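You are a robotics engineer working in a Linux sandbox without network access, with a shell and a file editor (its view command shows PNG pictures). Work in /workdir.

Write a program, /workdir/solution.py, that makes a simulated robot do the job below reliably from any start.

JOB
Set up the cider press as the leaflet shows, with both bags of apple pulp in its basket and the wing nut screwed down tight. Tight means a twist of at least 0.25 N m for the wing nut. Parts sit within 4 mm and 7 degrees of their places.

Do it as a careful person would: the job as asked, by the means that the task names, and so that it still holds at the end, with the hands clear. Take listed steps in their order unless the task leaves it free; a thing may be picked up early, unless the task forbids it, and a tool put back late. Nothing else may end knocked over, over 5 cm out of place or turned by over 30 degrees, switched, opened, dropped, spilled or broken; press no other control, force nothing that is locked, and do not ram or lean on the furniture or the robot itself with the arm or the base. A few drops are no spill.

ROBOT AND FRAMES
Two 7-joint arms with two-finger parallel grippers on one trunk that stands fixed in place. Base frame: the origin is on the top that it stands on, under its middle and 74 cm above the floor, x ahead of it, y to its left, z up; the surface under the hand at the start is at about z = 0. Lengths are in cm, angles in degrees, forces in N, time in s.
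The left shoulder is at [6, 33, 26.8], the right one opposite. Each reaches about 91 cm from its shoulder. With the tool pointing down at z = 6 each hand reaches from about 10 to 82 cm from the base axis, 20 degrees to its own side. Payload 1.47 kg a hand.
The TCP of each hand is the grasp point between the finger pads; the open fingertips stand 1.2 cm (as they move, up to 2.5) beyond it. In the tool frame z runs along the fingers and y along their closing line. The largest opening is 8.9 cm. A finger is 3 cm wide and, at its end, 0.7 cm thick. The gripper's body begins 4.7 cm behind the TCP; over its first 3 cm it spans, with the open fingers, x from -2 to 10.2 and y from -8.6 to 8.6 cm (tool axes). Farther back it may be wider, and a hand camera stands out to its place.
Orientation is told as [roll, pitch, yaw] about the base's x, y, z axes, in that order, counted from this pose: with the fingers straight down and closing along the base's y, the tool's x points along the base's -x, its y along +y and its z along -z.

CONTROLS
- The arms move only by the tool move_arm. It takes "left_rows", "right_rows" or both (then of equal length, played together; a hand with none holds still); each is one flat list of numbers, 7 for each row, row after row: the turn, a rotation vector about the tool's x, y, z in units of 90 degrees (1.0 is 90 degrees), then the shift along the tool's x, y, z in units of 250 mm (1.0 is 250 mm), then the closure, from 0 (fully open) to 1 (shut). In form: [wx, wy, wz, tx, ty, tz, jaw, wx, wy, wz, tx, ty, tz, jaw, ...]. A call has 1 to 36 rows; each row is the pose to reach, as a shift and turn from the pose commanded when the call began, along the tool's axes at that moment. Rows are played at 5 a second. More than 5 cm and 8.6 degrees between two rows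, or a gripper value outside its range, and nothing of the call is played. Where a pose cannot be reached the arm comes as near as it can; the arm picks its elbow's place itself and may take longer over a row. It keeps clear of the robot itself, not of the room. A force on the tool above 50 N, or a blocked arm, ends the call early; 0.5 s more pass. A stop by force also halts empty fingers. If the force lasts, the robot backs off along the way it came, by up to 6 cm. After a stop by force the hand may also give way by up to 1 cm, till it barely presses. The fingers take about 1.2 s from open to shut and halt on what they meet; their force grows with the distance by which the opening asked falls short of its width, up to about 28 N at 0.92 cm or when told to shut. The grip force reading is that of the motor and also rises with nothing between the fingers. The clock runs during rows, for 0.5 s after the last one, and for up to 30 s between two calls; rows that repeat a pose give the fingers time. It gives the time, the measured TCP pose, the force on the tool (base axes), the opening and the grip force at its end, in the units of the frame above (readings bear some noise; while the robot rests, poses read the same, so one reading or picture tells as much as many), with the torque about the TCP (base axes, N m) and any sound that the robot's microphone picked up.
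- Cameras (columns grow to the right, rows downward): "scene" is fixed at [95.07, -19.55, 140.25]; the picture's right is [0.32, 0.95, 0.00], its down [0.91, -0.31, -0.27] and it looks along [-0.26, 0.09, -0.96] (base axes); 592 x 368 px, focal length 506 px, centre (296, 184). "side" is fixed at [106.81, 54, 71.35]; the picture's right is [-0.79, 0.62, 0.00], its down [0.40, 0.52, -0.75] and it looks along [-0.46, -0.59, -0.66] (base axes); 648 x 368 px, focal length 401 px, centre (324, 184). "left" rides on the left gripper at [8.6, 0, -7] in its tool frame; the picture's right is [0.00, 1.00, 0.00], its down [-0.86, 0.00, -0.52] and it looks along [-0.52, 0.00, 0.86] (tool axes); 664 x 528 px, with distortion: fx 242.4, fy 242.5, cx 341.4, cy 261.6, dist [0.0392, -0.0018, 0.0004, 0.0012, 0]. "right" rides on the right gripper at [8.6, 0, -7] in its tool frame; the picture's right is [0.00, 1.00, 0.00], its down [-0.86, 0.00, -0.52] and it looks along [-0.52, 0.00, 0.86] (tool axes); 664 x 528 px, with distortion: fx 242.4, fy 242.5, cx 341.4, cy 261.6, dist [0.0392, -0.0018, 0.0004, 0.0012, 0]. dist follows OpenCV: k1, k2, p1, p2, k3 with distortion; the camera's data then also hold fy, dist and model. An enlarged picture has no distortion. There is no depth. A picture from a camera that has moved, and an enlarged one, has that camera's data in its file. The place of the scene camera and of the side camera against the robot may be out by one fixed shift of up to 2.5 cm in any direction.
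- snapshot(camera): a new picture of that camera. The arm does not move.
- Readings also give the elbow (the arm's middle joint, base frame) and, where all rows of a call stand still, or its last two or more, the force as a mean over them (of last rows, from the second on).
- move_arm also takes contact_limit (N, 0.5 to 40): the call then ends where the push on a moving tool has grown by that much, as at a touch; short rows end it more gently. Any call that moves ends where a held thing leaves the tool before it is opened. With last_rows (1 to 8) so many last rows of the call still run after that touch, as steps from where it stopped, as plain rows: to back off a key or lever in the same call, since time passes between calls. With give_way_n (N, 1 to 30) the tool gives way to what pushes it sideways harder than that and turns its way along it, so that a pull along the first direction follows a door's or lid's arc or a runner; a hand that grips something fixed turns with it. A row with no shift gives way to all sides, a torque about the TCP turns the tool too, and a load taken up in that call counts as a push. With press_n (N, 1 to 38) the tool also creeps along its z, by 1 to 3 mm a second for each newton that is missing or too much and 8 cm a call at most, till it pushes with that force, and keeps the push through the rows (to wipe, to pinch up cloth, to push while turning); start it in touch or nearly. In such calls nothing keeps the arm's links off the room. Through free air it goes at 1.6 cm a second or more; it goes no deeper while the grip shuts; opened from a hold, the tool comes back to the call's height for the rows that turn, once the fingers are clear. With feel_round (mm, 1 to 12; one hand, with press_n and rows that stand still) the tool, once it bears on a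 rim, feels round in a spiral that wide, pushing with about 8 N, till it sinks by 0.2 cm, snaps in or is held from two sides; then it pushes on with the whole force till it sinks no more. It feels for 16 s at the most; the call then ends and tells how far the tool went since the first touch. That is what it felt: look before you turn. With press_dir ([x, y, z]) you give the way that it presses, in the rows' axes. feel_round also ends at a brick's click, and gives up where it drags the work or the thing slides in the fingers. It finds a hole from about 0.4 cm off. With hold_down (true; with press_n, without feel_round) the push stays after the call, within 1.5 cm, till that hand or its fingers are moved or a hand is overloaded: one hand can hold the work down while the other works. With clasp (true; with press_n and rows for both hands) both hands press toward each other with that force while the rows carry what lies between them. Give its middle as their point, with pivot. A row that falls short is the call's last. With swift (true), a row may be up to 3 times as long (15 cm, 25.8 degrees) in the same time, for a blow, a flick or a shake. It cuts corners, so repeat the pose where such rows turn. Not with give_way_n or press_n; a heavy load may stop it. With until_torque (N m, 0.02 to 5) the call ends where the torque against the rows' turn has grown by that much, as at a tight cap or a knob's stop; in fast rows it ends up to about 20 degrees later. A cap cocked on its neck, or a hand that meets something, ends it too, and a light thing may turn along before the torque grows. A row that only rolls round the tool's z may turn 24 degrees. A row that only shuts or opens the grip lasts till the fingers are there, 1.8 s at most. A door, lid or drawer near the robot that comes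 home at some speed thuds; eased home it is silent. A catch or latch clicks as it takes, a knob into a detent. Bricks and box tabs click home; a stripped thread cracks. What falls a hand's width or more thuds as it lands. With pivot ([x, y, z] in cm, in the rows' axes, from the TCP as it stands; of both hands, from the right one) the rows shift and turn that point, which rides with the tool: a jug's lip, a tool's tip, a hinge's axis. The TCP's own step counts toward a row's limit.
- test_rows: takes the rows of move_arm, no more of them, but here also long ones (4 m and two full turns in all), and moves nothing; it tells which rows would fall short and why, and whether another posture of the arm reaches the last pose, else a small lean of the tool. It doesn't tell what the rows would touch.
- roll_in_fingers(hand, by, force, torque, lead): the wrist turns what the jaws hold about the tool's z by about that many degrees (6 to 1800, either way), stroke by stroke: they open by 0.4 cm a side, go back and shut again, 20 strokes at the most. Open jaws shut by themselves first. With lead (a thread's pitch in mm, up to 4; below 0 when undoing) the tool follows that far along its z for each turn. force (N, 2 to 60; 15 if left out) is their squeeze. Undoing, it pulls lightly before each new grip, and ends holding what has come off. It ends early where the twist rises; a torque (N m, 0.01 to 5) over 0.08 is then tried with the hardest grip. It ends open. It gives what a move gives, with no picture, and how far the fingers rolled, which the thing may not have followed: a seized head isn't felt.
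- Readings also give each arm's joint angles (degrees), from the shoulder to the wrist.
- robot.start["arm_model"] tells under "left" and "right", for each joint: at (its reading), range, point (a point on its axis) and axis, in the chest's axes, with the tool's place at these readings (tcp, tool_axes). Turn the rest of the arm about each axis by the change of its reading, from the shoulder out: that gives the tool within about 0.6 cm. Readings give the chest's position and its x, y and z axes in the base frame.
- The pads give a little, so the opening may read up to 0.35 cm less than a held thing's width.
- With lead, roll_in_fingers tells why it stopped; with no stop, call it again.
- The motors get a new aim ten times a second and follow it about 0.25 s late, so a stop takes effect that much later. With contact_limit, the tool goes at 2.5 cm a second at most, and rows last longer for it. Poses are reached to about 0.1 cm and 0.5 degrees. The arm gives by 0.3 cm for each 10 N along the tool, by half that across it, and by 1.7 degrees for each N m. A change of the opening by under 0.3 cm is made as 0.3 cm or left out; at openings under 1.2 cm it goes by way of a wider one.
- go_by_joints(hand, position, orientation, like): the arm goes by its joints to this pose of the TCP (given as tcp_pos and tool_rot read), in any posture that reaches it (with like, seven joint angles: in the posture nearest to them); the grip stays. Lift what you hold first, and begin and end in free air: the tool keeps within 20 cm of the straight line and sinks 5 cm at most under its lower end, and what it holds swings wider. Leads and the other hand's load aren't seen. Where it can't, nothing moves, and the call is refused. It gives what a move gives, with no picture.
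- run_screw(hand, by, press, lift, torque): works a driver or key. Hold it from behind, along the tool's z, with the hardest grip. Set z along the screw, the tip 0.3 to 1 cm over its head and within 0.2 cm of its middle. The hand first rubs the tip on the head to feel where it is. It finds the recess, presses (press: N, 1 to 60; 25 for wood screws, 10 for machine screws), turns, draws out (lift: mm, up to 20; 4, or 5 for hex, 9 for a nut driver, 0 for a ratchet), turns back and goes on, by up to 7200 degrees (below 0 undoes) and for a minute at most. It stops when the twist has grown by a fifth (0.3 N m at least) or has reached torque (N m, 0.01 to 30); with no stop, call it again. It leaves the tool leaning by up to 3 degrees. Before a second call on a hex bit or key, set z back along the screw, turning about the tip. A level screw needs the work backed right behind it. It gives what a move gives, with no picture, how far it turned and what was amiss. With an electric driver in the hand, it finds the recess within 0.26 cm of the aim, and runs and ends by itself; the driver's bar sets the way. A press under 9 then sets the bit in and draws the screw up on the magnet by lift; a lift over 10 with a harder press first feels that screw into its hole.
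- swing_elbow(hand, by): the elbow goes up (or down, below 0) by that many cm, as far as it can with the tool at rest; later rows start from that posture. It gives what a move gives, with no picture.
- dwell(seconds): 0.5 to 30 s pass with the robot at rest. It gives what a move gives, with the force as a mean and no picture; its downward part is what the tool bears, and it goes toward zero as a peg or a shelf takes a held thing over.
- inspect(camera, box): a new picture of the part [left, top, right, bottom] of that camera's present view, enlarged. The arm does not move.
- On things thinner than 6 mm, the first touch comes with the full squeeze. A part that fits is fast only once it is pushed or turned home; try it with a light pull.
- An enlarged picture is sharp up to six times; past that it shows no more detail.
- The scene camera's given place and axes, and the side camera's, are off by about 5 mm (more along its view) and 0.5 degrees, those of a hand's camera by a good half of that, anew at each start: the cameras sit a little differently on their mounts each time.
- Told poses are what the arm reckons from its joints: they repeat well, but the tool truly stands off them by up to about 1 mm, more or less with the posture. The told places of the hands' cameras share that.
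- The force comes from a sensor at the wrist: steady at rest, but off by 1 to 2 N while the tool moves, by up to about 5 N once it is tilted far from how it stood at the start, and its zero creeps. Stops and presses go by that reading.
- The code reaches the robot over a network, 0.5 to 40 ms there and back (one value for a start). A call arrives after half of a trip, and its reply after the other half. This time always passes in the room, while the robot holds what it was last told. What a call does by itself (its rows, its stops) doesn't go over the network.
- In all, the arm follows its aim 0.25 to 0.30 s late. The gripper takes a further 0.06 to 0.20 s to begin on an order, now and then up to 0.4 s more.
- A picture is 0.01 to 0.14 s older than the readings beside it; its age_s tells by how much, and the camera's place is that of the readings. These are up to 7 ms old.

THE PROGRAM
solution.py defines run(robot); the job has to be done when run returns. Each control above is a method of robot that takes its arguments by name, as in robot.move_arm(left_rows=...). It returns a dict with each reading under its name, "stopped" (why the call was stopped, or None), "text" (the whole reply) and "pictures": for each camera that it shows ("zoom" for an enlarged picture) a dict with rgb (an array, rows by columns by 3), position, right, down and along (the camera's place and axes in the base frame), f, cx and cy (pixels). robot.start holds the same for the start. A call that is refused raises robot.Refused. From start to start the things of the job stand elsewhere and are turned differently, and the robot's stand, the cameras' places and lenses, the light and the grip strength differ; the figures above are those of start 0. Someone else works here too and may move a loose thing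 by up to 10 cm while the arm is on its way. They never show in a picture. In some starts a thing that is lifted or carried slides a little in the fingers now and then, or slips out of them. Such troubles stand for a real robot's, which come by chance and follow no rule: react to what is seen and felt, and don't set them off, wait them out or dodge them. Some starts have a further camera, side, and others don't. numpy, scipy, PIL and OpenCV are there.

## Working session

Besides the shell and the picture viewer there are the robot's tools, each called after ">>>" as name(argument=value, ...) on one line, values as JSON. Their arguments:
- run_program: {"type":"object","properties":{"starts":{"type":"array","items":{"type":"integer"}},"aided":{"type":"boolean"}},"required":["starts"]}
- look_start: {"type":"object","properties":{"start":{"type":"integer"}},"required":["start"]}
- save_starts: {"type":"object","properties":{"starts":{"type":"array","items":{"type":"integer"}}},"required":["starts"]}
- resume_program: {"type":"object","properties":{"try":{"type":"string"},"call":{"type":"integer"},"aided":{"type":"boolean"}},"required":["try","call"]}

Start 0 reads:
time_s: 0.0
left_tcp_pos: [38.13, 8.95, 38.34]
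left_tool_rot: [0.0, 0.0, 0.0]
left_wrist_force: [0.0, 0.0, 0.0]
left_wrist_torque: [0.0, 0.0, 0.0]
left_gripper_width: 8.88
left_grip_force: 0.0
left_joint angles: [47.4, -14.1, -8.9, 106.0, -2.2, 88.0, -141.2]
left_elbow: [5.19, 35.11, 56.51]
right_tcp_pos: [38.25, -25.85, 32.1]
right_tool_rot: [0.1, 0.1, 0.0]
right_wrist_force: [0.0, 0.0, 0.0]
right_wrist_torque: [0.0, 0.0, 0.0]
right_gripper_width: 8.88
right_grip_force: 0.2
right_joint angles: [73.1, -43.8, -41.7, 127.0, -27.3, 88.7, -139.0]
right_elbow: [4.21, -50.71, 50.7]
chest position: [0.0, 0.01, 26.82]
chest axes: [[1.0, -0.0004, 0.0], [0.0004, 1.0, 0.0], [0.0, 0.0, 1.0]]
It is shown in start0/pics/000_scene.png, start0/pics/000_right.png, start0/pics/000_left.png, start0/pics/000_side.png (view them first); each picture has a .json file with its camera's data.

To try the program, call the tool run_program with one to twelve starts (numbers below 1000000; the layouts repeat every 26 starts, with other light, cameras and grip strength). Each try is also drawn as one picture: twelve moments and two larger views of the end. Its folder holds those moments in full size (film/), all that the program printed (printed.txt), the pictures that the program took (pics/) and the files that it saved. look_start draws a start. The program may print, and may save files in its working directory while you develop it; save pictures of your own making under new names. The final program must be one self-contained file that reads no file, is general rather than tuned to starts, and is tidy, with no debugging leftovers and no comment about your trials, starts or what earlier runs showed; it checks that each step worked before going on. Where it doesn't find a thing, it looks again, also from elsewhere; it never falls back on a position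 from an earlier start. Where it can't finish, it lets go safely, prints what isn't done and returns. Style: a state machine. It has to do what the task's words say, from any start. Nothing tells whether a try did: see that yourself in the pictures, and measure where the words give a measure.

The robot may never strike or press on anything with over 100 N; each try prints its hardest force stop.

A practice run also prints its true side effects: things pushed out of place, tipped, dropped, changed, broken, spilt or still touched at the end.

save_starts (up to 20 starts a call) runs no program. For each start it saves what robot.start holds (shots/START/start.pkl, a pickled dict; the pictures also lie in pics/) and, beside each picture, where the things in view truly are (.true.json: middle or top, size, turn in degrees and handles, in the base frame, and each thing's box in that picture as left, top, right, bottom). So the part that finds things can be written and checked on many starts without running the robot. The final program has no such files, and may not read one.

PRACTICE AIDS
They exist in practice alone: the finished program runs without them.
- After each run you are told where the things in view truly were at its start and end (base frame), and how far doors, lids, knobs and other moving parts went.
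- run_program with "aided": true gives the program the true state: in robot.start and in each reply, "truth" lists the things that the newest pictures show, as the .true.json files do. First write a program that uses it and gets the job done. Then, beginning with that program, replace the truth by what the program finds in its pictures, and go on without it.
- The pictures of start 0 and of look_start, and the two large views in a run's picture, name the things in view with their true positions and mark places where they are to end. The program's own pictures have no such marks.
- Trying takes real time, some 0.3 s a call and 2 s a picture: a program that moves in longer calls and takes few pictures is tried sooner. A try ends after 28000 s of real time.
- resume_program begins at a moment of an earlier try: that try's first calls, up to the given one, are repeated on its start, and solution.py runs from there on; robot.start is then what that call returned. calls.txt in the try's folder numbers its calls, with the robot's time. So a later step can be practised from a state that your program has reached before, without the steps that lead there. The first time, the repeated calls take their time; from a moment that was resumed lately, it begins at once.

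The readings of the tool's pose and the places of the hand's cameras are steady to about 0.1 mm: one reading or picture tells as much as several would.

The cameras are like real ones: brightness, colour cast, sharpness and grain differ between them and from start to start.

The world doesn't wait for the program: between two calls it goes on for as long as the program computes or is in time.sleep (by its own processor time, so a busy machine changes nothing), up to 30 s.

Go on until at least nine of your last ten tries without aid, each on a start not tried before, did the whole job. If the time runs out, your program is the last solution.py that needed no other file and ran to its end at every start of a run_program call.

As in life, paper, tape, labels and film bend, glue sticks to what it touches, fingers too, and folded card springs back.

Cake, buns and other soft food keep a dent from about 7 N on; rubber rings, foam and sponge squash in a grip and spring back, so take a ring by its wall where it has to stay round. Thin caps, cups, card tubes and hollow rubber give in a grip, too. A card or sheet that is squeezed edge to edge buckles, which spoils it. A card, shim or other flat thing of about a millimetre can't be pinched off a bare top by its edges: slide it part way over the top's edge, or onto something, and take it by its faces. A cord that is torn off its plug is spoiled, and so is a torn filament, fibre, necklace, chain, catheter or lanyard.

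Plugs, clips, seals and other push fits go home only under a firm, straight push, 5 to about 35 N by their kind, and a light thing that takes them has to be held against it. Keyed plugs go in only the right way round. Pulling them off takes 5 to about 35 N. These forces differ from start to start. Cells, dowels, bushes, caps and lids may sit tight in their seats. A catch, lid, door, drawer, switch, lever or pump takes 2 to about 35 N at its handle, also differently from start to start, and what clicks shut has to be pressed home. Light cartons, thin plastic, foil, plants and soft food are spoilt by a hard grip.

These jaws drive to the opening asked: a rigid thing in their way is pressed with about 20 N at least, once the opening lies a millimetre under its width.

```bash
cd /workdir; ls -laR . | head -50; cat start0/pics/*.json; nproc; free -g; python3 -c "import cv2, scipy, numpy; print(cv2.__version__, scipy.__version__, numpy.__version__)"
```

```text
.:
total 16
drwxr-xr-x  4 agent agent 4096 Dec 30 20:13 .
drwxr-xr-x 22 root  root  4096 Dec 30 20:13 ..
drwxr-xr-x  2 agent agent 4096 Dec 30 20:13 pics
drwxr-xr-x  3 agent agent 4096 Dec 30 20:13 start0

./pics:
total 8
drwxr-xr-x 2 agent agent 4096 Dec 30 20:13 .
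drwxr-xr-x 4 agent agent 4096 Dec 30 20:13 ..

./start0:
total 12
drwxr-xr-x 3 agent agent 4096 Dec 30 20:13 .
drwxr-xr-x 4 agent agent 4096 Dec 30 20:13 ..
drwxr-xr-x 2 agent agent 4096 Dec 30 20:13 pics

./start0/pics:
total 1812
drwxr-xr-x 2 agent agent   4096 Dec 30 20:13 .
drwxr-xr-x 3 agent agent   4096 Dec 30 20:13 ..
-rw-r--r-- 1 agent agent    266 Jan  1  1970 000_left.json
-rw-r--r-- 1 agent agent 480994 Jan  1  1970 000_left.png
-rw-r--r-- 1 agent agent    271 Jan  1  1970 000_right.json
-rw-r--r-- 1 agent agent 545525 Jan  1  1970 000_right.png
-rw-r--r-- 1 agent agent    195 Jan  1  1970 000_scene.json
-rw-r--r-- 1 agent agent 362764 Jan  1  1970 000_scene.png
-rw-r--r-- 1 agent agent    195 Jan  1  1970 000_side.json
-rw-r--r-- 1 agent agent 431476 Jan  1  1970 000_side.png
{"position": [29.42, 8.87, 45.33], "right": [0.0012, 1.0, 0.0001], "down": [0.856, -0.0011, 0.517], "along": [0.517, -0.0006, -0.856], "f": 242.4, "cx": 341.4, "cy": 261.6, "fy": 242.5, "dist": [0.0392, -0.0018, 0.0004, 0.0012, 0], "model": "radial", "age_s": 0.047}{"position": [29.65, -25.87, 39.08], "right": [0.0012, 1.0, 0.0014], "down": [0.8564, -0.0017, 0.5163], "along": [0.5163, 0.0005, -0.8564], "f": 242.4, "cx": 341.4, "cy": 261.6, "fy": 242.5, "dist": [0.0392, -0.0018, 0.0004, 0.0012, 0], "model": "radial", "age_s": 0.034}{"position": [95.07, -19.55, 140.25], "right": [0.321, 0.9471, 0.0], "down": [0.9115, -0.3089, -0.2715], "along": [-0.2571, 0.0871, -0.9624], "f": 505.5, "cx": 296.0, "cy": 184.0, "age_s": 0.026}{"position": [106.81, 54.0, 71.35], "right": [-0.7881, 0.6155, 0.0], "down": [0.4049, 0.5185, -0.7532], "along": [-0.4636, -0.5936, -0.6578], "f": 401.0, "cx": 324.0, "cy": 184.0, "age_s": 0.029}2
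               total        used        free      shared  buff/cache   available
Mem:               3           0           3           0           0           3
Swap:              0           0           0
4.12.0 1.16.1 2.3.5
```

View /workdir/start0/pics/000_scene.png

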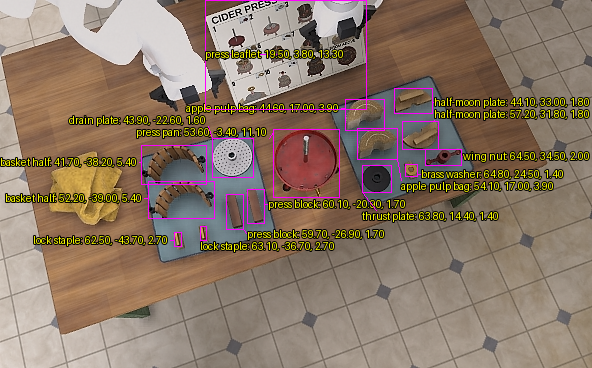

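View /workdir/start0/pics/000_right.png

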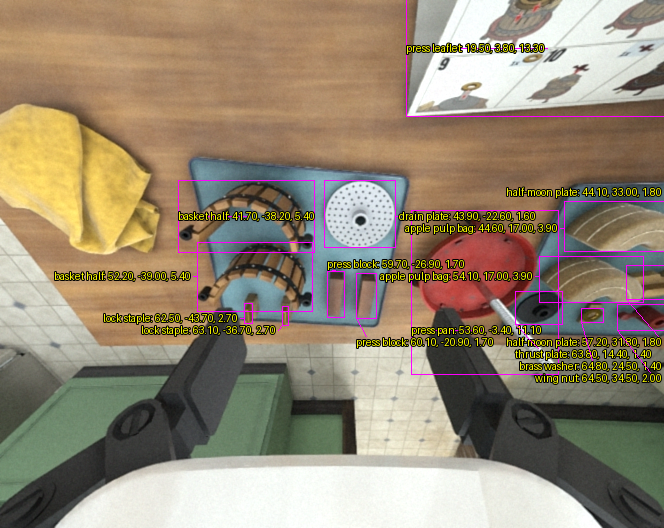

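View /workdir/start0/pics/000_left.png

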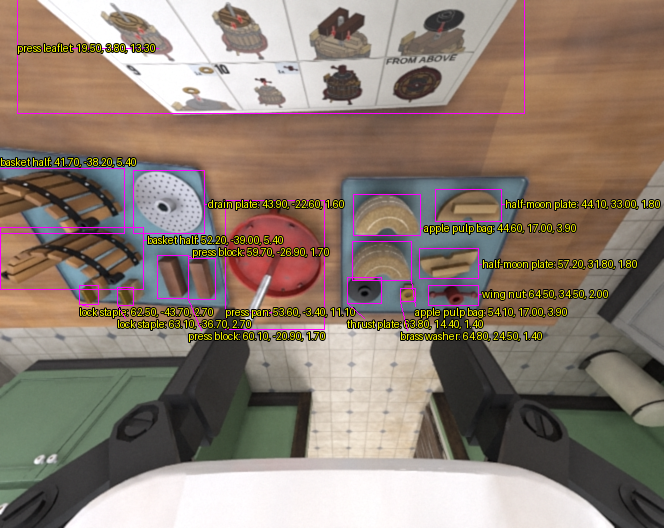

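View /workdir/start0/pics/000_side.png

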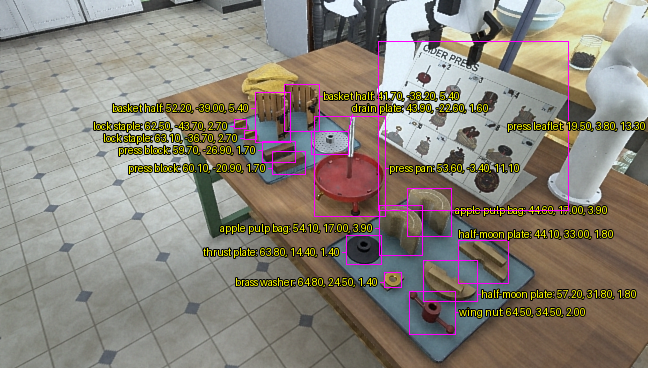

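>>> save_starts(starts=[0,1,2,3,4,5,6,7,8,9,10,11,12])

```text
shots/0: start.pkl, pics/000_scene.true.json, pics/000_right.true.json, pics/000_left.true.json, pics/000_side.true.json
shots/1: start.pkl, pics/000_scene.true.json, pics/000_right.true.json, pics/000_left.true.json, pics/000_side.true.json
shots/2: start.pkl, pics/000_scene.true.json, pics/000_right.true.json, pics/000_left.true.json, pics/000_side.true.json
shots/3: start.pkl, pics/000_scene.true.json, pics/000_right.true.json, pics/000_left.true.json, pics/000_side.true.json
shots/4: start.pkl, pics/000_scene.true.json, pics/000_right.true.json, pics/000_left.true.json, pics/000_side.true.json
shots/5: start.pkl, pics/000_scene.true.json, pics/000_right.true.json, pics/000_left.true.json, pics/000_side.true.json
shots/6: start.pkl, pics/000_scene.true.json, pics/000_right.true.json, pics/000_left.true.json, pics/000_side.true.json
shots/7: start.pkl, pics/000_scene.true.json, pics/000_right.true.json, pics/000_left.true.json, pics/000_side.true.json
shots/8: start.pkl, pics/000_scene.true.json, pics/000_right.true.json, pics/000_left.true.json, pics/000_side.true.json
shots/9: start.pkl, pics/000_scene.true.json, pics/000_right.true.json, pics/000_left.true.json, pics/000_side.true.json
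shots/10: start.pkl, pics/000_scene.true.json, pics/000_right.true.json, pics/000_left.true.json, pics/000_side.true.json
shots/11: start.pkl, pics/000_scene.true.json, pics/000_right.true.json, pics/000_left.true.json, pics/000_side.true.json
shots/12: start.pkl, pics/000_scene.true.json, pics/000_right.true.json, pics/000_left.true.json, pics/000_side.true.json
```

```bash
cd /workdir; cat > solution.py <<'EOF'
def run(robot):
    print(robot.start.keys())
    print(robot.start["text"])
    for k,v in robot.start.items():
        if k not in ("pictures","text"):
            print(k, v)
    print([a for a in dir(robot)])
    r = robot.inspect(camera="scene", box=[200,0,375,110])
    print(r["text"])
    print({k:(v if k!="rgb" else v.shape) for k,v in r["pictures"]["zoom"].items()})
    r = robot.inspect(camera="side", box=[378,35,570,215])
    print({k:(v if k!="rgb" else v.shape) for k,v in r["pictures"]["zoom"].items()})
    r = robot.inspect(camera="side", box=[400,45,490,125])
    r = robot.inspect(camera="side", box=[470,60,570,145])
    r = robot.inspect(camera="side", box=[380,110,480,200])
    r = robot.inspect(camera="side", box=[450,125,550,215])
    r = robot.inspect(camera="left", box=[60,0,300,120])
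    r = robot.inspect(camera="left", box=[280,0,520,120])
    print({k:(v if k!="rgb" else v.shape) for k,v in r["pictures"]["zoom"].items()})
EOF
```

```text
(no output)
```

>>> run_program(starts=[0], aided=true)

```text
start 0: the program ran to its end; ended at 0 s after 8 calls; force stops 0; side effects: none; picture: runs/002_start0/film.png
truly, at the start (base frame, cm): press pan middle [53.6, -3.4, 11.1], turned 91.0 degrees; drain plate middle [43.9, -22.6, 1.6], turned 85.0 degrees; basket half middle [41.7, -38.2, 5.4], turned 85.0 degrees; lock staple middle [62.5, -43.7, 2.7], turned 85.0 degrees; apple pulp bag middle [44.6, 17.0, 3.9], turned 90.0 degrees; half-moon plate middle [44.1, 33.0, 1.8], turned 90.0 degrees; press block middle [59.7, -26.9, 1.7], turned 85.0 degrees; basket half middle [52.2, -39.0, 5.4], turned 85.0 degrees; lock staple middle [63.1, -36.7, 2.7], turned 85.0 degrees; apple pulp bag middle [54.1, 17.0, 3.9], turned 90.0 degrees; half-moon plate middle [57.2, 31.8, 1.8], turned -79.0 degrees; press block middle [60.1, -20.9, 1.7], turned 85.0 degrees; thrust plate middle [63.8, 14.4, 1.4], turned 8.0 degrees; brass washer middle [64.8, 24.5, 1.4], turned 90.0 degrees; wing nut middle [64.5, 34.5, 2.0], turned 90.0 degrees; press leaflet middle [19.5, 3.8, 13.3], turned 92.0 degrees
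truly, at the end (base frame, cm): press pan middle [53.6, -3.4, 11.1], turned 91.0 degrees; drain plate middle [43.9, -22.6, 1.6], turned 85.0 degrees; basket half middle [41.7, -38.2, 5.4], turned 85.0 degrees; lock staple middle [62.5, -43.7, 2.7], turned 85.0 degrees; apple pulp bag middle [44.6, 17.0, 3.9], turned 90.0 degrees; half-moon plate middle [44.1, 33.0, 1.8], turned 90.0 degrees; press block middle [59.7, -26.9, 1.7], turned 85.0 degrees; basket half middle [52.2, -39.0, 5.4], turned 85.0 degrees; lock staple middle [63.1, -36.7, 2.7], turned 85.0 degrees; apple pulp bag middle [54.1, 17.0, 3.9], turned 90.0 degrees; half-moon plate middle [57.2, 31.8, 1.8], turned -79.0 degrees; press block middle [60.1, -20.9, 1.7], turned 85.0 degrees; thrust plate middle [63.8, 14.4, 1.4], turned 8.0 degrees; brass washer middle [64.8, 24.5, 1.4], turned 90.0 degrees; wing nut middle [64.5, 34.5, 2.0], turned 90.0 degrees; press leaflet middle [19.5, 3.8, 13.3], turned 92.0 degrees
.0, 33.0, 0.0], [6.0, 33.0, 0.0], [1.15, 38.27, 28.41], [5.15, 35.12, 29.68], [32.21, 13.71, 36.21], [32.21, 13.71, 36.21], [38.13, 8.95, 26.51]], 'axis': [[0.0, 0.0, -1.0], [0.7359, 0.6771, 0.0], [0.1655, -0.1799, -0.9697], [0.6257, 0.7792, -0.0377], [-0.7784, 0.6268, 0.0353], [0.6272, 0.7789, 0.0004], [0.0, -0.0005, 1.0]], 'slides': [False, False, False, False, False, False, False], 'tcp': [38.13, 8.95, 11.53], 'tool_axes': [[-1.0, 0.0001, 0.0], [0.0001, 1.0, 0.0005], [0.0, 0.0005, -1.0]]}, 'right': {'at': [73.09, -43.83, -41.72, 127.03, -27.33, 88.74, -139.0], 'range': [[-175.0, 175.0], [-116.0, 118.0], [-175.0, 175.0], [-3.0, 181.0], [-175.0, 175.0], [-95.0, 178.0], [-175.0, 175.0]], 'point': [[6.0, -33.0, 0.0], [6.0, -33.0, 0.0], [0.1, -52.41, 21.14], [4.26, -50.72, 23.86], [32.57, -30.86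, 29.98], [32.57, -30.86, 29.98], [38.29, -25.86, 20.28]], 'axis': [[0.0, 0.0, 1.0], [-0.9568, 0.2908, 0.0], [-0.2014, -0.6625, 0.7215], [-0.5745, 0.6765, 0.4609], [0.7547, 0.6557, -0.0218], [-0.6559, 0.7549, 0.0021], [-0.0013, 0.0017, -1.0]], 'slides': [False, False, False, False, False, False, False], 'tcp': [38.27, -25.84, 5.3], 'tool_axes': [[-1.0, 0.0002, 0.0013], [0.0002, 1.0, 0.0017], [-0.0013, 0.0017, -1.0]]}}
['Refused', '__class__', '__delattr__', '__dict__', '__dir__', '__doc__', '__eq__', '__firstlineno__', '__format__', '__ge__', '__getattr__', '__getattribute__', '__getstate__', '__gt__', '__hash__', '__init__', '__init_subclass__', '__le__', '__lt__', '__module__', '__ne__', '__new__', '__reduce__', '__reduce_ex__', '__repr__', '__setattr__', '__sizeof__', '__static_attributes__', '__str__', '__subclasshook__', '__weakref__', '_answer', '_n', 'start']
3.35 times; it has an f, cx and cy of its own
{'position': array([ 95.07, -19.55, 140.25]), 'right': array([0.321 , 0.9471, 0.    ]), 'down': array([ 0.9115, -0.3089, -0.2715]), 'along': array([-0.2571,  0.0871, -0.9624]), 'f': 1691.2, 'cx': 324.4, 'cy': 615.6, 'age_s': 0.053, 'rgb': (368, 592, 3)}
{'position': array([106.81,  54.  ,  71.35]), 'right': array([-0.7881,  0.6155,  0.    ]), 'down': array([ 0.4049,  0.5185, -0.7532]), 'along': array([-0.4636, -0.5936, -0.6578]), 'f': 819.8, 'cx': 17.3, 'cy': 304.6, 'age_s': 0.052, 'rgb': (368, 648, 3)}
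{'position': array([29.41,  8.87, 45.32]), 'right': array([1.1e-03, 1.0e+00, 1.0e-04]), 'down': array([ 0.8561, -0.001 ,  0.5169]), 'along': array([ 5.169e-01, -5.000e-04, -8.561e-01]), 'f': 689.6, 'cx': 172.4, 'cy': 731.0, 'age_s': 0.038, 'rgb': (524, 664, 3)}
```

```bash
cd /workdir; ls -R runs | head -60; cat runs/002_start0/printed.txt | cut -c1-1500; cat runs/002_start0/calls.txt; cat shots/0/pics/000_scene.true.json
```

```text
runs:
002_start0

runs/002_start0:
calls.txt
film
film.png
pics
printed.txt
solution.py

runs/002_start0/film:
00_0s.png
01_0s.png
02_0s.png
03_0s.png
04_0s.png
05_0s.png
06_0s.png
07_0s.png
08_0s.png
09_0s.png
10_0s.png
11_0s.png

runs/002_start0/pics:
000_left.json
000_left.png
000_right.json
000_right.png
000_scene.json
000_scene.png
000_side.json
000_side.png
001_zoom.json
001_zoom.png
002_zoom.json
002_zoom.png
003_zoom.json
003_zoom.png
004_zoom.json
004_zoom.png
005_zoom.json
005_zoom.png
006_zoom.json
006_zoom.png
007_zoom.json
007_zoom.png
008_zoom.json
008_zoom.png
dict_keys(['stopped', 'text', 'time_s', 'left_tcp_pos', 'left_tool_rot', 'left_wrist_force', 'left_wrist_torque', 'left_gripper_width', 'left_grip_force', 'left_joint angles', 'left_elbow', 'right_tcp_pos', 'right_tool_rot', 'right_wrist_force', 'right_wrist_torque', 'right_gripper_width', 'right_grip_force', 'right_joint angles', 'right_elbow', 'chest position', 'chest axes', 'truth', 'pictures', 'arm_model'])
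time_s: 0.0
left_tcp_pos: [38.13, 8.95, 38.34]
left_tool_rot: [0.0, 0.0, 0.0]
left_wrist_force: [0.0, 0.0, 0.0]
left_wrist_torque: [0.0, 0.0, 0.0]
left_gripper_width: 8.88
left_grip_force: 0.0
left_joint angles: [47.4, -14.1, -8.9, 106.0, -2.2, 88.0, -141.2]
left_elbow: [5.19, 35.11, 56.51]
right_tcp_pos: [38.25, -25.85, 32.1]
right_tool_rot: [0.1, 0.1, 0.0]
right_wrist_force: [0.0, 0.0, 0.0]
right_wrist_torque: [0.0, 0.0, 0.0]
right_gripper_width: 8.88
right_grip_force: 0.2
right_joint angles: [73.1, -43.8, -41.7, 127.0, -27.3, 88.7, -139.0]
right_elbow: [4.21, -50.71, 50.7]
chest position: [0.0, 0.01, 26.82]
chest axes: [[1.0, -0.0004, 0.0], [0.0004, 1.0, 0.0], [0.0, 0.0, 1.0]]
stopped None
time_s 0.0
left_tcp_pos [38.13, 8.95, 38.34]
left_tool_rot [0.0, 0.0, 0.0]
left_wrist_force [0.0, 0.0, 0.0]
left_wrist_torque [0.0, 0.0, 0.0]
left_gripper_width 8.88
left_grip_force 0.0
left_joint angles [47.4, -14.1, -8.9, 106.0, -2.2, 88.0, -141.2]
left_elbow [5.19, 35.11, 56.51]
right_tcp_pos [38.25, -25.85, 32.1]
right_tool_rot [0.1, 0.1, 0.0]
right_wrist_force [0.0, 0.0, 0.0]
right_wrist_torque [0.0, 0.0, 0.0]
right_gripper_width 8.88
right_grip_force 0.2
right_joint angles [73.1, -43.8, -41.7, 127.0, -27.3, 88.7, -139.0]
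right_elbow [4.21, -50.71, 50.7]
chest position [0.0, 0.01, 26.82]
chest axes [[1.0, -0.0004, 0.0], [0.0004, 1.0, 0.0], [0.0, 0.0, 1.0]]
truth [{'name': 'press pan', 'centre': [53.6, -3.4, 11.1], 'size': [18.2, 20.6, 22.6], 'yaw': 91.0, 'tilt': 0, 'foot_top_z': [-0.2, 22.4]}, {'name': 'drain plate', 'centre': [43.9, -22.6, 1.6], 'size': [11.7, 11.7, 2.4], 'yaw': 85.0, 'tilt': 0, 'foot_top_z': [0.4, 2.8]}, {'name': 'basket half', 'centre': [41.7, -38.2, 5.4], 'size': [17.5, 6.8, 10.0], 'yaw': 85.0, 'tilt': 0, 'foot_top_z': [0.4, 10.4]}, {'name': 'lock staple', 'centre': [62.5, -43.7, 2.7], 'size': [0.8, 3.6, 4.2], 'yaw': 85.0, 'tilt': 0, 'foot_top_z': [0.6, 4.8]}, {'name': 'apple pulp bag', 'centre': [44.6, 17.0, 3.9], 'size': [11.2, 5.3, 7.0], 'yaw': 90.0, 'tilt': 0, 'foot_top_z': [0.4, 7.4]}, {'name': 'half-moon plate', 'centre': [44.1, 33.0, 1.8], 'size': [11.5, 5.6, 2.8], 'yaw': 90.0, 'tilt': 0, 'foot_top_z': [0.4, 3.2]}, {'name': 'press block', 'centre': [59.7, -26.9, 1.7], 'size': [2.6, 9.2, 2.6], 'yaw': 85.0, 'tilt': 0, 'foot_top_z': [0.4, 3.0]}, {'name': 'basket half', 'centre': [52.2, -39.0, 5.4], 'size': [17.5, 6.8, 10.0], 'yaw': 85.0, 'tilt': 0, 'foot_top_z': [0.4, 10.4]}, {'name': 'lock staple', 'centre': [63.1, -36.7, 2.7], 'size': [0.8, 3.6, 4.2], 'yaw': 85.0, 'tilt': 0, 'foot_top_z': [0.6, 4.8]}, {'name': 'apple pulp bag', 'centre': [54.1, 17.0, 3.9], 'size': [11.2, 5.3, 7.0], 'yaw': 90.0, 'tilt': 0, 'foot_top_z': [0.4, 7.4]}, {'name': 'half-moon plate', 'centre': [57.2, 31.8, 1.8], 'size': [11.5, 5.6, 2.8], 'yaw': -79.0, 'tilt': 0, 'foot_top_z': [0.4, 3.2]}, {'name': 'press block', 'centre': [60
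arm_model {'left': {'at': [47.38, -14.15, -8.88, 106.01, -2.18, 87.99, -141.17], 'range': [[-175.0, 175.0], [-116.0, 118.0], [-175.0, 175.0], [-3.0, 181.0], [-175.0, 175.0], [-95.0, 178.0], [-175.0, 175.0]], 'point': [[6.0, 33.0, 0.0], [6.0, 33.0, 0.0], [1.15, 38.27, 28.41], [5.15, 35.12, 29.68], [32.21, 13.71, 36.21], [32.21, 13.71, 36.21], [38.13, 8.95, 26.51]], 'axis': [[0.0, 0.0, -1.0], [0.7359, 0.6771, 0.0], [0.1655, -0.1799, -0.9697], [0.6257, 0.7792, -0.0377], [-0.7784, 0.6268, 0.0353], [0.6272, 0.7789, 0.0004], [0.0, -0.0005, 1.0]], 'slides': [False, False, False, False, False, False, False], 'tcp': [38.13, 8.95, 11.53], 'tool_axes': [[-1.0, 0.0001, 0.0], [0.0001, 1.0, 0.0005], [0.0, 0.0005, -1.0]]}, 'right': {'at': [73.09, -43.83, -41.72, 127.03, -27.33, 88.74, -139.0], 'range': [[-175.0, 175.0], [-116.0, 118.0], [-175.0, 175.0], [-3.0, 181.0], [-175.0, 175.0], [-95.0, 178.0], [-175.0, 175.0]], 'point': [[6.0, -33.0, 0.0], [6.0, -33.0, 0.0], [0.1, -52.41, 21.14], [4.26, -50.72, 23.86], [32.57, -30.86, 29.98], [32.57, -30.86, 29.98], [38.29, -25.86, 20.28]], 'axis': [[0.0, 0.0, 1.0], [-0.9568, 0.2908, 0.0], [-0.2014, -0.6625, 0.7215], [-0.5745, 0.6765, 0.4609], [0.7547, 0.6557, -0.0218], [-0.6559, 0.7549, 0.0021], [-0.0013, 0.0017, -1.0]], 'slides': [False, False, False, False, False, False, False], 'tcp': [38.27, -25.84, 5.3], 'tool_axes': [[-1.0, 0.0002, 0.0013], [0.0002, 1.0, 0.0017], [-0.0013, 0.0017, -1.0]]}}
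['Refused', '__class__', '__delattr__', '__dict__', '__dir__', '__doc__', '__eq__', '__firstlineno__', '__format__', '__ge__', '__getattr__', '__getattribute__', '__getstate__', '__gt__', '__hash__', '__init__', '__init_subclass__', '__le__', '__lt__', '__module__', '__ne__', '__new__', '__reduce__', '__reduce_ex__', '__repr__', '__setattr__', '__sizeof__', '__static_attributes__', '__str__', '__subclasshook__', '__weakref__', '_answer', '_n', 'start']
3.35 times; it has an f, cx and cy of its own
{'position': array([ 95.07, -19.55, 140.25]), 'right': array([0.321 , 0.9471, 0.    ]), 'down': array([ 0.9115, -0.3089, -0.2715]), 'along': array([-0.2571,  0.0871, -0.9624]), 'f': 1691.2, 'cx': 324.4, 'cy': 615.6, 'age_s': 0.053, 'rgb': (368, 592, 3)}
{'position': array([106.81,  54.  ,  71.35]), 'right': array([-0.7881,  0.6155,  0.    ]), 'down': array([ 0.4049,  0.5185, -0.7532]), 'along': array([-0.4636, -0.5936, -0.6578]), 'f': 819.8, 'cx': 17.3, 'cy': 304.6, 'age_s': 0.052, 'rgb': (368, 648, 3)}
{'position': array([29.41,  8.87, 45.32]), 'right': array([1.1e-03, 1.0e+00, 1.0e-04]), 'down': array([ 0.8561, -0.001 ,  0.5169]), 'along': array([ 5.169e-01, -5.000e-04, -8.561e-01]), 'f': 689.6, 'cx': 172.4, 'cy': 731.0, 'age_s': 0.038, 'rgb': (524, 664, 3)}
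1 0.1 s inspect
2 0.1 s inspect
3 0.1 s inspect
4 0.2 s inspect
5 0.2 s inspect
6 0.2 s inspect
7 0.3 s inspect
8 0.3 s inspect
{"time_s": 0.0, "things": [{"name": "press pan", "centre": [53.6, -3.4, 11.1], "size": [18.2, 20.6, 22.6], "yaw": 91.0, "tilt": 0, "foot_top_z": [-0.2, 22.4], "box": [273, 129, 339, 197]}, {"name": "drain plate", "centre": [43.9, -22.6, 1.6], "size": [11.7, 11.7, 2.4], "yaw": 85.0, "tilt": 0, "foot_top_z": [0.4, 2.8], "box": [212, 138, 253, 177]}, {"name": "basket half", "centre": [41.7, -38.2, 5.4], "size": [17.5, 6.8, 10.0], "yaw": 85.0, "tilt": 0, "foot_top_z": [0.4, 10.4], "box": [141, 145, 206, 184]}, {"name": "lock staple", "centre": [62.5, -43.7, 2.7], "size": [0.8, 3.6, 4.2], "yaw": 85.0, "tilt": 0, "foot_top_z": [0.6, 4.8], "box": [174, 232, 181, 246]}, {"name": "apple pulp bag", "centre": [44.6, 17.0, 3.9], "size": [11.2, 5.3, 7.0], "yaw": 90.0, "tilt": 0, "foot_top_z": [0.4, 7.4], "box": [345, 99, 384, 130]}, {"name": "half-moon plate", "centre": [44.1, 33.0, 1.8], "size": [11.5, 5.6, 2.8], "yaw": 90.0, "tilt": 0, "foot_top_z": [0.4, 3.2], "box": [394, 88, 432, 113]}, {"name": "press block", "centre": [59.7, -26.9, 1.7], "size": [2.6, 9.2, 2.6], "yaw": 85.0, "tilt": 0, "foot_top_z": [0.4, 3.0], "box": [226, 194, 243, 229]}, {"name": "basket half", "centre": [52.2, -39.0, 5.4], "size": [17.5, 6.8, 10.0], "yaw": 85.0, "tilt": 0, "foot_top_z": [0.4, 10.4], "box": [148, 181, 214, 218]}, {"name": "lock staple", "centre": [63.1, -36.7, 2.7], "size": [0.8, 3.6, 4.2], "yaw": 85.0, "tilt": 0, "foot_top_z": [0.6, 4.8], "box": [200, 226, 206, 240]}, {"name": "apple pulp bag", "centre": [54.1, 17.0, 3.9], "size": [11.2, 5.3, 7.0], "yaw": 90.0, "tilt": 0, "foot_top_z": [0.4, 7.4], "box": [357, 128, 397, 159]}, {"name": "half-moon plate", "centre":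 [57.2, 31.8, 1.8], "size": [11.5, 5.6, 2.8], "yaw": -79.0, "tilt": 0, "foot_top_z": [0.4, 3.2], "box": [402, 121, 438, 149]}, {"name": "press block", "centre": [60.1, -20.9, 1.7], "size": [2.6, 9.2, 2.6], "yaw": 85.0, "tilt": 0, "foot_top_z": [0.4, 3.0], "box": [247, 189, 264, 223]}, {"name": "thrust plate", "centre": [63.8, 14.4, 1.4], "size": [8.0, 8.0, 2.0], "yaw": 8.0, "tilt": 0, "foot_top_z": [0.4, 2.4], "box": [362, 165, 391, 192]}, {"name": "brass washer", "centre": [64.8, 24.5, 1.4], "size": [3.4, 3.4, 0.4], "yaw": 90.0, "tilt": 0, "foot_top_z": [1.2, 1.6], "box": [405, 164, 417, 176]}, {"name": "wing nut", "centre": [64.5, 34.5, 2.0], "size": [10.8, 3.2, 3.2], "yaw": 90.0, "tilt": 0, "foot_top_z": [0.4, 3.6], "box": [425, 149, 461, 165]}, {"name": "press leaflet", "centre": [19.5, 3.8, 13.3], "size": [42.0, 19.3, 26.5], "yaw": 92.0, "tilt": 0, "foot_top_z": [0.0, 26.5], "box": [205, 0, 366, 109]}]}
```

View /workdir/runs/002_start0/pics/001_zoom.png

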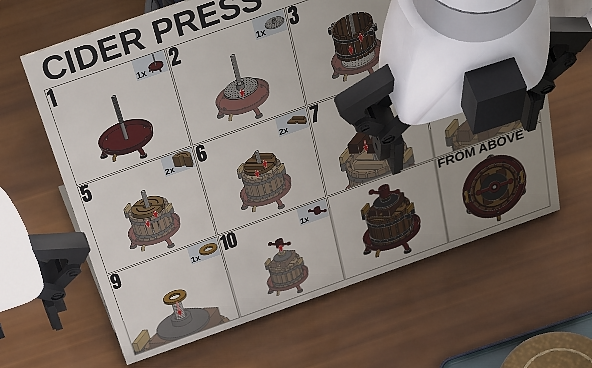

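View /workdir/runs/002_start0/pics/002_zoom.png

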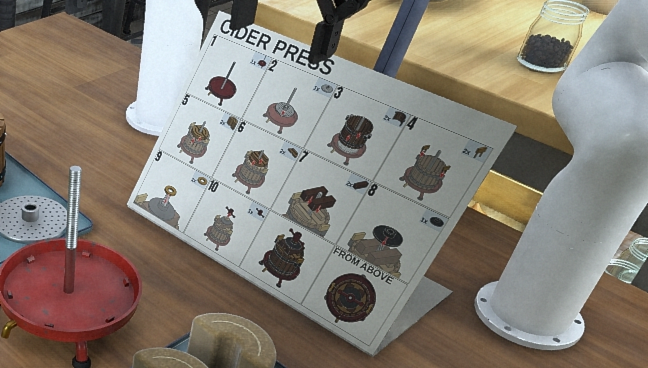

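View /workdir/runs/002_start0/pics/003_zoom.png

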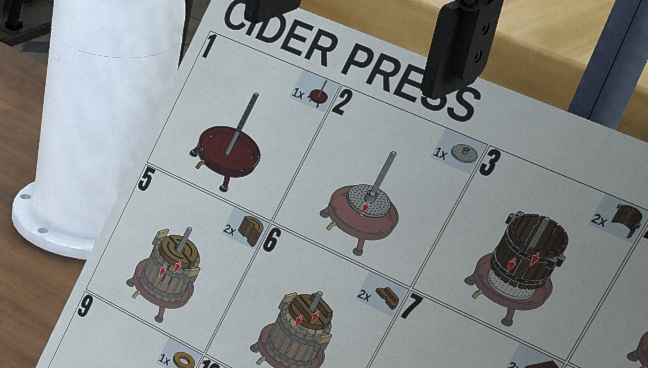

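View /workdir/runs/002_start0/film.png

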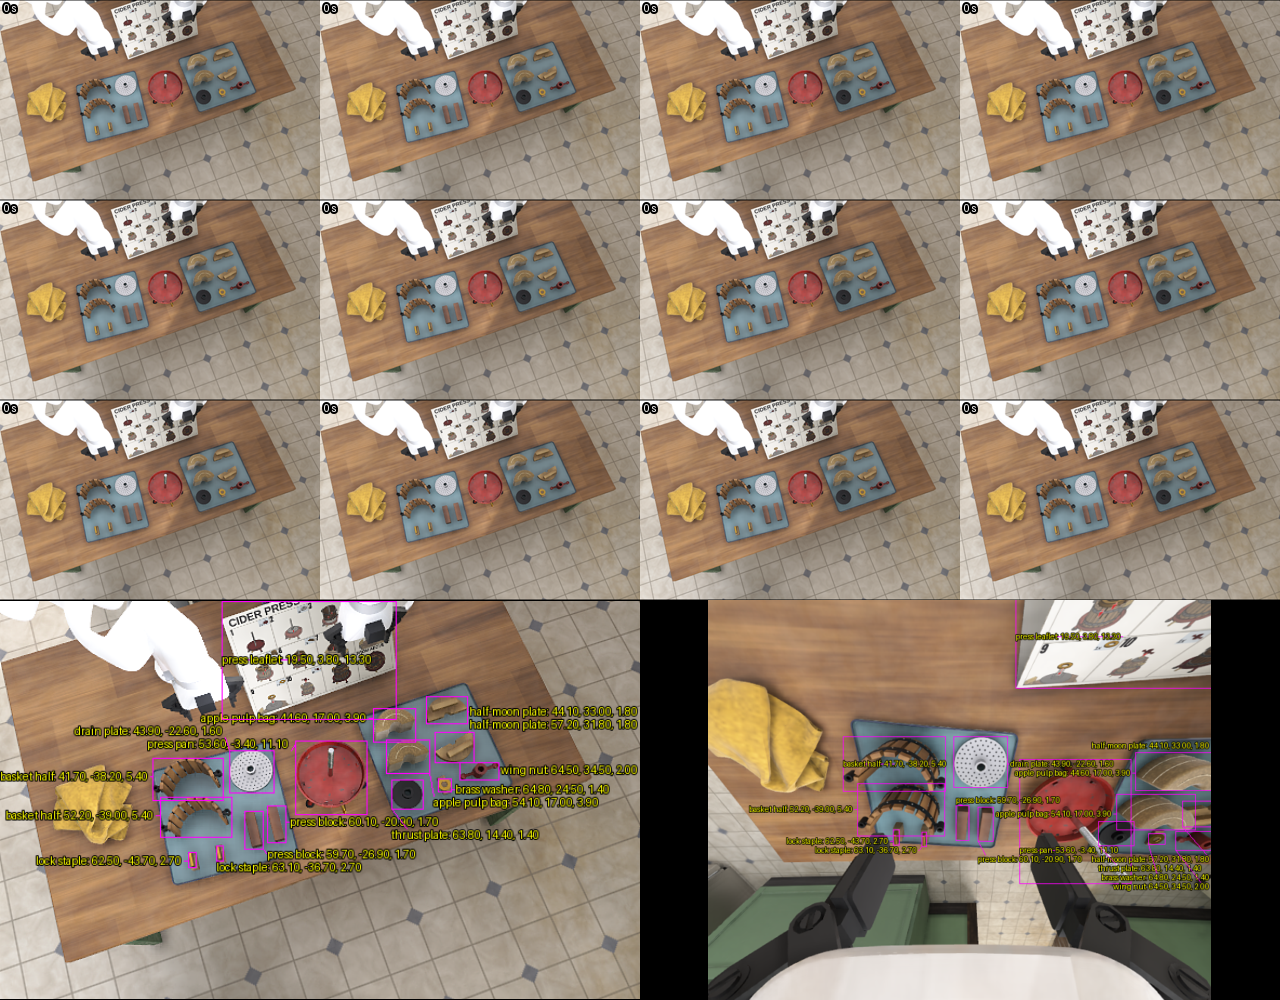

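```bash
cd /workdir; cat > montage.py <<'EOF'
import sys, numpy as np
from PIL import Image, ImageDraw
def montage(files, cols, out, scale=1.0, labels=None):
    ims=[Image.open(f).convert("RGB") if isinstance(f,str) else Image.fromarray(f) for f in files]
    if scale!=1: ims=[i.resize((int(i.width*scale),int(i.height*scale)),Image.LANCZOS) for i in ims]
    w=max(i.width for i in ims); h=max(i.height for i in ims)
    rows=(len(ims)+cols-1)//cols
    M=Image.new("RGB",(w*cols,h*rows))
    d=ImageDraw.Draw(M)
    for k,i in enumerate(ims):
        M.paste(i,((k%cols)*w,(k//cols)*h))
        lab=labels[k] if labels else (files[k][-28:] if isinstance(files[k],str) else str(k))
        d.rectangle([(k%cols)*w,(k//cols)*h,(k%cols)*w+6*len(lab)+4,(k//cols)*h+12],fill=(0,0,0))
        d.text(((k%cols)*w+2,(k//cols)*h),lab,fill=(255,255,0))
    M.save(out)
if __name__=="__main__":
    montage(sys.argv[4:],int(sys.argv[2]),sys.argv[1],float(sys.argv[3]))
EOF
mkdir -p v; python3 montage.py v/m.png 3 1.0 $(for i in 1 2 3 4 5 6 7 8 9 10 11 12; do echo shots/$i/pics/000_scene.png; done)
python3 - <<'EOF'
import json,pickle,glob
for i in range(13):
    t=json.load(open(f"shots/{i}/pics/000_scene.true.json"))["things"]
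    s=pickle.load(open(f"shots/{i}/start.pkl","rb"))
    print(i, list(s["pictures"]), s["left_tcp_pos"], s["right_tcp_pos"], s["chest position"], s["pictures"]["scene"]["position"], s["pictures"]["scene"]["f"],s["pictures"]["scene"]["rgb"].shape, s["pictures"]["left"]["f"])
    print("   ", "; ".join(f"{x['name'][:9]} {x['centre']} {x['yaw']:.0f}" for x in t))
EOF
```

```text
0 ['scene', 'right', 'left', 'side'] [38.13, 8.95, 38.34] [38.25, -25.85, 32.1] [0.0, 0.01, 26.82] [ 95.07 -19.55 140.25] 505.5 (368, 592, 3) 242.4
    press pan [53.6, -3.4, 11.1] 91; drain pla [43.9, -22.6, 1.6] 85; basket ha [41.7, -38.2, 5.4] 85; lock stap [62.5, -43.7, 2.7] 85; apple pul [44.6, 17.0, 3.9] 90; half-moon [44.1, 33.0, 1.8] 90; press blo [59.7, -26.9, 1.7] 85; basket ha [52.2, -39.0, 5.4] 85; lock stap [63.1, -36.7, 2.7] 85; apple pul [54.1, 17.0, 3.9] 90; half-moon [57.2, 31.8, 1.8] -79; press blo [60.1, -20.9, 1.7] 85; thrust pl [63.8, 14.4, 1.4] 8; brass was [64.8, 24.5, 1.4] 90; wing nut [64.5, 34.5, 2.0] 90; press lea [19.5, 3.8, 13.3] 92
1 ['scene', 'right', 'left', 'side'] [43.07, 16.97, 28.0] [37.63, -10.92, 30.93] [0.01, -0.0, 26.8] [ 93.42   5.63 105.85] 505.5 (368, 592, 3) 242.4
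    press pan [52.0, 6.6, 11.1] 94; drain pla [41.2, -12.8, 1.6] 88; basket ha [39.7, -28.4, 5.4] 88; lock stap [60.8, -33.0, 2.7] 88; apple pul [36.0, 31.7, 3.5] -99; half-moon [44.1, 43.0, 1.8] 90; press blo [57.1, -16.3, 1.7] 88; basket ha [50.2, -28.8, 5.4] 88; lock stap [61.0, -26.0, 2.7] 88; apple pul [48.1, 23.3, 3.9] 145; half-moon [54.8, 40.5, 1.8] -5; press blo [57.3, -10.3, 1.7] 88; thrust pl [64.8, 25.5, 1.4] 90; brass was [64.8, 34.5, 1.4] 90; wing nut [64.5, 44.5, 2.0] 90; press lea [21.2, -6.0, 13.3] 91
2 ['scene', 'right', 'left', 'side'] [39.72, 23.81, 33.42] [37.29, -11.89, 38.49] [-0.01, 0.01, 26.82] [ 78.15   7.16 114.06] 442.0 (368, 592, 3) 242.4
    press pan [52.5, 12.3, 11.1] 91; drain pla [46.6, -6.7, 1.6] 173; basket ha [45.4, -23.4, 5.4] 92; lock stap [66.7, -26.4, 2.7] 92; apple pul [45.1, 31.6, 3.9] 92; half-moon [44.1, 47.6, 1.8] 92; press blo [61.9, -10.0, 1.7] 92; basket ha [55.9, -23.0, 5.4] 92; lock stap [66.5, -19.4, 2.7] 92; apple pul [54.6, 31.9, 3.9] 92; half-moon [53.1, 47.8, 1.8] 92; press blo [61.7, -4.0, 1.7] 92; thrust pl [65.3, 30.7, 1.4] 92; brass was [65.1, 39.7, 1.4] 92; wing nut [64.5, 49.7, 2.0] 92; press lea [19.8, 2.0, 13.3] 80
3 ['scene', 'right', 'left', 'side'] [38.06, 9.2, 32.4] [38.38, -25.9, 30.39] [-0.0, 0.0, 26.8] [ 89.27  12.48 106.64] 414.7 (368, 592, 3) 242.4
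    press pan [47.5, -3.8, 11.1] 87; drain pla [46.5, -23.2, 1.6] 91; basket ha [45.7, -38.9, 5.4] 91; lock stap [67.0, -42.4, 2.7] 91; apple pul [28.7, 26.6, 3.5] 82; half-moon [44.1, 33.0, 1.8] 90; press blo [62.6, -26.0, 1.7] 91; basket ha [56.2, -38.8, 5.4] 91; lock stap [66.9, -35.4, 2.7] 91; apple pul [54.1, 17.0, 3.9] 90; half-moon [53.1, 33.0, 1.8] 90; press blo [62.5, -20.0, 1.7] 91; thrust pl [64.8, 15.5, 1.4] 90; brass was [64.8, 24.5, 1.4] 90; wing nut [64.5, 34.5, 2.0] 90; press lea [19.2, -2.4, 13.3] 92
4 ['scene', 'right', 'left', 'side'] [38.32, 25.88, 35.18] [38.88, -4.68, 32.35] [-0.0, 0.0, 26.83] [ 76.19 -10.16 107.53] 339.2 (368, 592, 3) 242.4
    press pan [54.4, 17.0, 11.1] 90; drain pla [40.4, -4.4, 1.6] 94; basket ha [40.6, -20.1, 5.4] 94; lock stap [62.1, -22.3, 2.7] 94; apple pul [44.6, 34.4, 3.9] 126; half-moon [44.1, 53.0, 1.8] 90; press blo [56.6, -6.2, 1.7] 94; basket ha [51.1, -19.3, 5.4] 94; lock stap [61.5, -15.3, 2.7] 94; apple pul [54.1, 37.0, 3.9] 90; half-moon [51.7, 50.0, 1.8] -86; press blo [56.1, -0.2, 1.7] 94; thrust pl [64.8, 35.5, 1.4] 90; brass was [64.8, 44.5, 1.4] 90; wing nut [64.5, 54.5, 2.0] 90; press lea [18.2, 5.4, 13.3] 85
5 ['scene', 'right', 'left', 'side'] [40.75, 21.99, 31.59] [44.14, -13.85, 29.16] [-0.01, -0.01, 26.81] [ 46.86 -22.46 149.44] 505.5 (368, 592, 3) 242.4
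    press pan [54.0, 0.4, 11.1] 137; drain pla [62.5, -21.3, 1.6] 147; basket ha [64.1, -45.0, 5.0] 171; lock stap [89.9, -15.0, 2.7] 147; apple pul [33.0, 6.7, 3.9] 133; half-moon [21.3, 17.7, 1.8] 136; press blo [73.7, -9.5, 1.7] 147; basket ha [80.9, -21.9, 5.4] 147; lock stap [84.0, -11.2, 2.7] 147; apple pul [39.8, 13.6, 3.9] 136; half-moon [27.6, 24.1, 1.8] 136; press blo [68.7, -6.2, 1.7] 147; thrust pl [48.4, 20.2, 1.4] 136; brass was [41.9, 26.5, 1.4] 136; wing nut [34.6, 33.3, 2.0] 136; press lea [48.7, -18.6, 10.1] 149
6 ['scene', 'right', 'left', 'side'] [37.3, 11.91, 37.4] [39.4, -24.22, 30.07] [-0.01, -0.01, 26.8] [ 69.97  -2.48 114.11] 323.1 (368, 592, 3) 242.4
    press pan [52.7, -2.5, 11.1] 86; drain pla [44.9, -23.0, 1.6] 87; basket ha [39.4, -38.9, 5.4] -23; lock stap [64.0, -43.6, 2.7] 87; apple pul [44.6, 17.0, 3.9] 90; half-moon [44.1, 33.0, 1.8] 90; press blo [60.7, -26.8, 1.7] 87; basket ha [53.5, -39.2, 5.4] 87; lock stap [64.4, -36.6, 2.7] 87; apple pul [54.1, 17.0, 3.9] 90; half-moon [54.8, 34.7, 1.8] 34; press blo [61.0, -20.9, 1.7] 87; thrust pl [64.8, 15.5, 1.4] 90; brass was [64.8, 24.5, 1.4] 90; wing nut [64.5, 34.5, 2.0] 90; basket tr [53.3, -32.9, 1.5] 87
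7 ['scene', 'right', 'left', 'side'] [35.22, 17.12, 34.2] [34.17, -61.49, 36.54] [-0.0, 0.0, 26.81] [ 90.59  19.22 115.2 ] 308.8 (368, 592, 3) 242.4
    press pan [51.9, 3.0, 11.1] 90; drain pla [47.0, -20.8, 1.6] 92; basket ha [46.4, -36.5, 5.4] 92; lock stap [67.7, -39.7, 2.7] 92; apple pul [44.6, 22.0, 3.9] 90; half-moon [44.1, 38.0, 1.8] 90; press blo [63.1, -23.4, 1.7] 92; basket ha [56.9, -36.2, 5.4] 92; lock stap [67.5, -32.7, 2.7] 92; apple pul [54.1, 22.0, 3.9] 90; half-moon [53.1, 38.0, 1.8] 90; press blo [62.9, -17.4, 1.7] 92; thrust pl [64.8, 20.5, 1.4] 90; brass was [64.8, 29.5, 1.4] 90; wing nut [64.5, 39.5, 2.0] 90; press lea [20.5, 4.4, 13.3] 77
8 ['scene', 'right', 'left', 'side'] [40.2, 22.95, 33.74] [42.57, -18.17, 28.14] [0.0, 0.0, 26.79] [ 83.36   8.36 109.29] 455.5 (368, 592, 3) 242.4
    press pan [54.7, 7.2, 11.1] 89; drain pla [46.3, -14.7, 1.6] 91; basket ha [45.6, -30.4, 5.4] 91; lock stap [66.9, -33.7, 2.7] 91; apple pul [30.8, 38.0, 3.5] 75; half-moon [44.1, 43.0, 1.8] 90; press blo [62.3, -17.3, 1.7] 91; basket ha [56.1, -30.2, 5.4] 91; lock stap [66.7, -26.7, 2.7] 91; apple pul [54.1, 27.0, 3.9] 90; half-moon [53.6, 45.3, 1.8] -67; press blo [62.2, -11.3, 1.7] 91; thrust pl [63.6, 24.6, 1.4] -154; brass was [64.8, 34.5, 1.4] 90; wing nut [64.5, 44.5, 2.0] 90; basket tr [55.5, -24.0, 1.5] 91
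9 ['scene', 'right', 'left', 'side'] [46.19, 2.75, 29.8] [37.22, -35.82, 30.48] [-0.01, -0.01, 26.79] [ 87.81   4.85 111.27] 382.3 (368, 592, 3) 242.4
    press pan [52.4, -14.2, 11.1] 90; drain pla [45.9, -33.0, 1.6] 88; basket ha [38.3, -54.9, 5.5] -27; lock stap [65.5, -53.1, 2.7] 88; apple pul [43.0, 6.3, 3.9] 89; half-moon [42.6, 22.3, 1.8] 89; press blo [61.8, -36.5, 1.7] 88; basket ha [54.9, -49.0, 5.4] 88; lock stap [65.7, -46.1, 2.7] 88; apple pul [52.5, 6.2, 3.9] 89; half-moon [51.6, 22.2, 1.8] 89; press blo [62.0, -30.5, 1.7] 88; thrust pl [63.2, 4.6, 1.4] 89; brass was [63.3, 13.6, 1.4] 89; wing nut [63.1, 23.6, 2.0] 89; pulp tray [53.5, 14.7, 0.6] 89
10 ['scene', 'right', 'left', 'side'] [36.65, 13.87, 36.65] [36.8, -13.2, 31.4] [0.01, -0.01, 26.81] [ 72.68 -23.2  109.13] 325.0 (368, 592, 3) 242.4
    press pan [54.5, 1.7, 11.1] 92; drain pla [40.7, -19.7, 1.6] 93; basket ha [40.6, -35.4, 5.4] 93; lock stap [62.0, -38.0, 2.7] 93; apple pul [44.6, 22.0, 3.9] 90; half-moon [44.1, 38.0, 1.8] 90; press blo [56.9, -21.8, 1.7] 93; basket ha [51.1, -34.8, 5.4] 93; lock stap [61.6, -31.0, 2.7] 93; apple pul [54.1, 22.0, 3.9] 90; half-moon [53.1, 38.0, 1.8] 90; press blo [56.5, -15.8, 1.7] 93; thrust pl [64.8, 20.5, 1.4] 90; brass was [64.8, 29.5, 1.4] 90; wing nut [64.5, 39.5, 2.0] 90; press lea [19.9, 5.7, 13.3] 87
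11 ['scene', 'right', 'left', 'side'] [35.3, 16.95, 37.6] [34.93, -60.75, 36.79] [-0.01, 0.01, 26.8] [ 60.99 -22.42 120.4 ] 399.7 (368, 592, 3) 242.4
    press pan [46.3, -0.4, 11.1] 135; drain pla [55.9, -21.2, 1.6] 128; basket ha [64.7, -34.3, 5.4] 128; lock stap [83.8, -24.4, 2.7] 128; apple pul [26.6, 8.2, 3.9] 135; half-moon [14.9, 19.1, 1.8] 135; press blo [70.5, -13.9, 1.7] 128; basket ha [73.0, -27.9, 5.4] 128; lock stap [79.6, -18.8, 2.7] 128; apple pul [33.3, 14.9, 3.9] 135; half-moon [21.2, 25.5, 1.8] 135; press blo [66.8, -9.1, 1.7] 128; thrust pl [43.7, 20.1, 1.4] 100; brass was [35.6, 27.8, 1.4] 135; wing nut [28.3, 34.7, 2.0] 135; pulp tray [28.0, 21.5, 0.6] 135
12 ['scene', 'right', 'left', 'side'] [36.57, 14.02, 35.12] [37.69, -10.58, 37.95] [0.0, -0.0, 26.82] [ 81.28  33.59 105.61] 351.8 (368, 592, 3) 242.4
    press pan [48.6, 7.9, 11.1] 87; drain pla [42.2, -14.9, 1.6] 98; basket ha [43.3, -30.6, 5.4] 98; lock stap [64.8, -31.6, 2.7] 98; apple pul [44.6, 27.0, 3.9] 90; half-moon [43.1, 44.5, 1.8] 48; press blo [58.5, -15.8, 1.7] 98; basket ha [53.7, -29.2, 5.4] 98; lock stap [63.9, -24.6, 2.7] 98; apple pul [54.1, 27.0, 3.9] 90; half-moon [57.2, 43.8, 1.8] -88; press blo [57.7, -9.8, 1.7] 98; thrust pl [64.8, 25.5, 1.4] 90; brass was [64.8, 34.5, 1.4] 90; wing nut [64.5, 44.5, 2.0] 90; press lea [17.3, -4.1, 13.3] 87
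```

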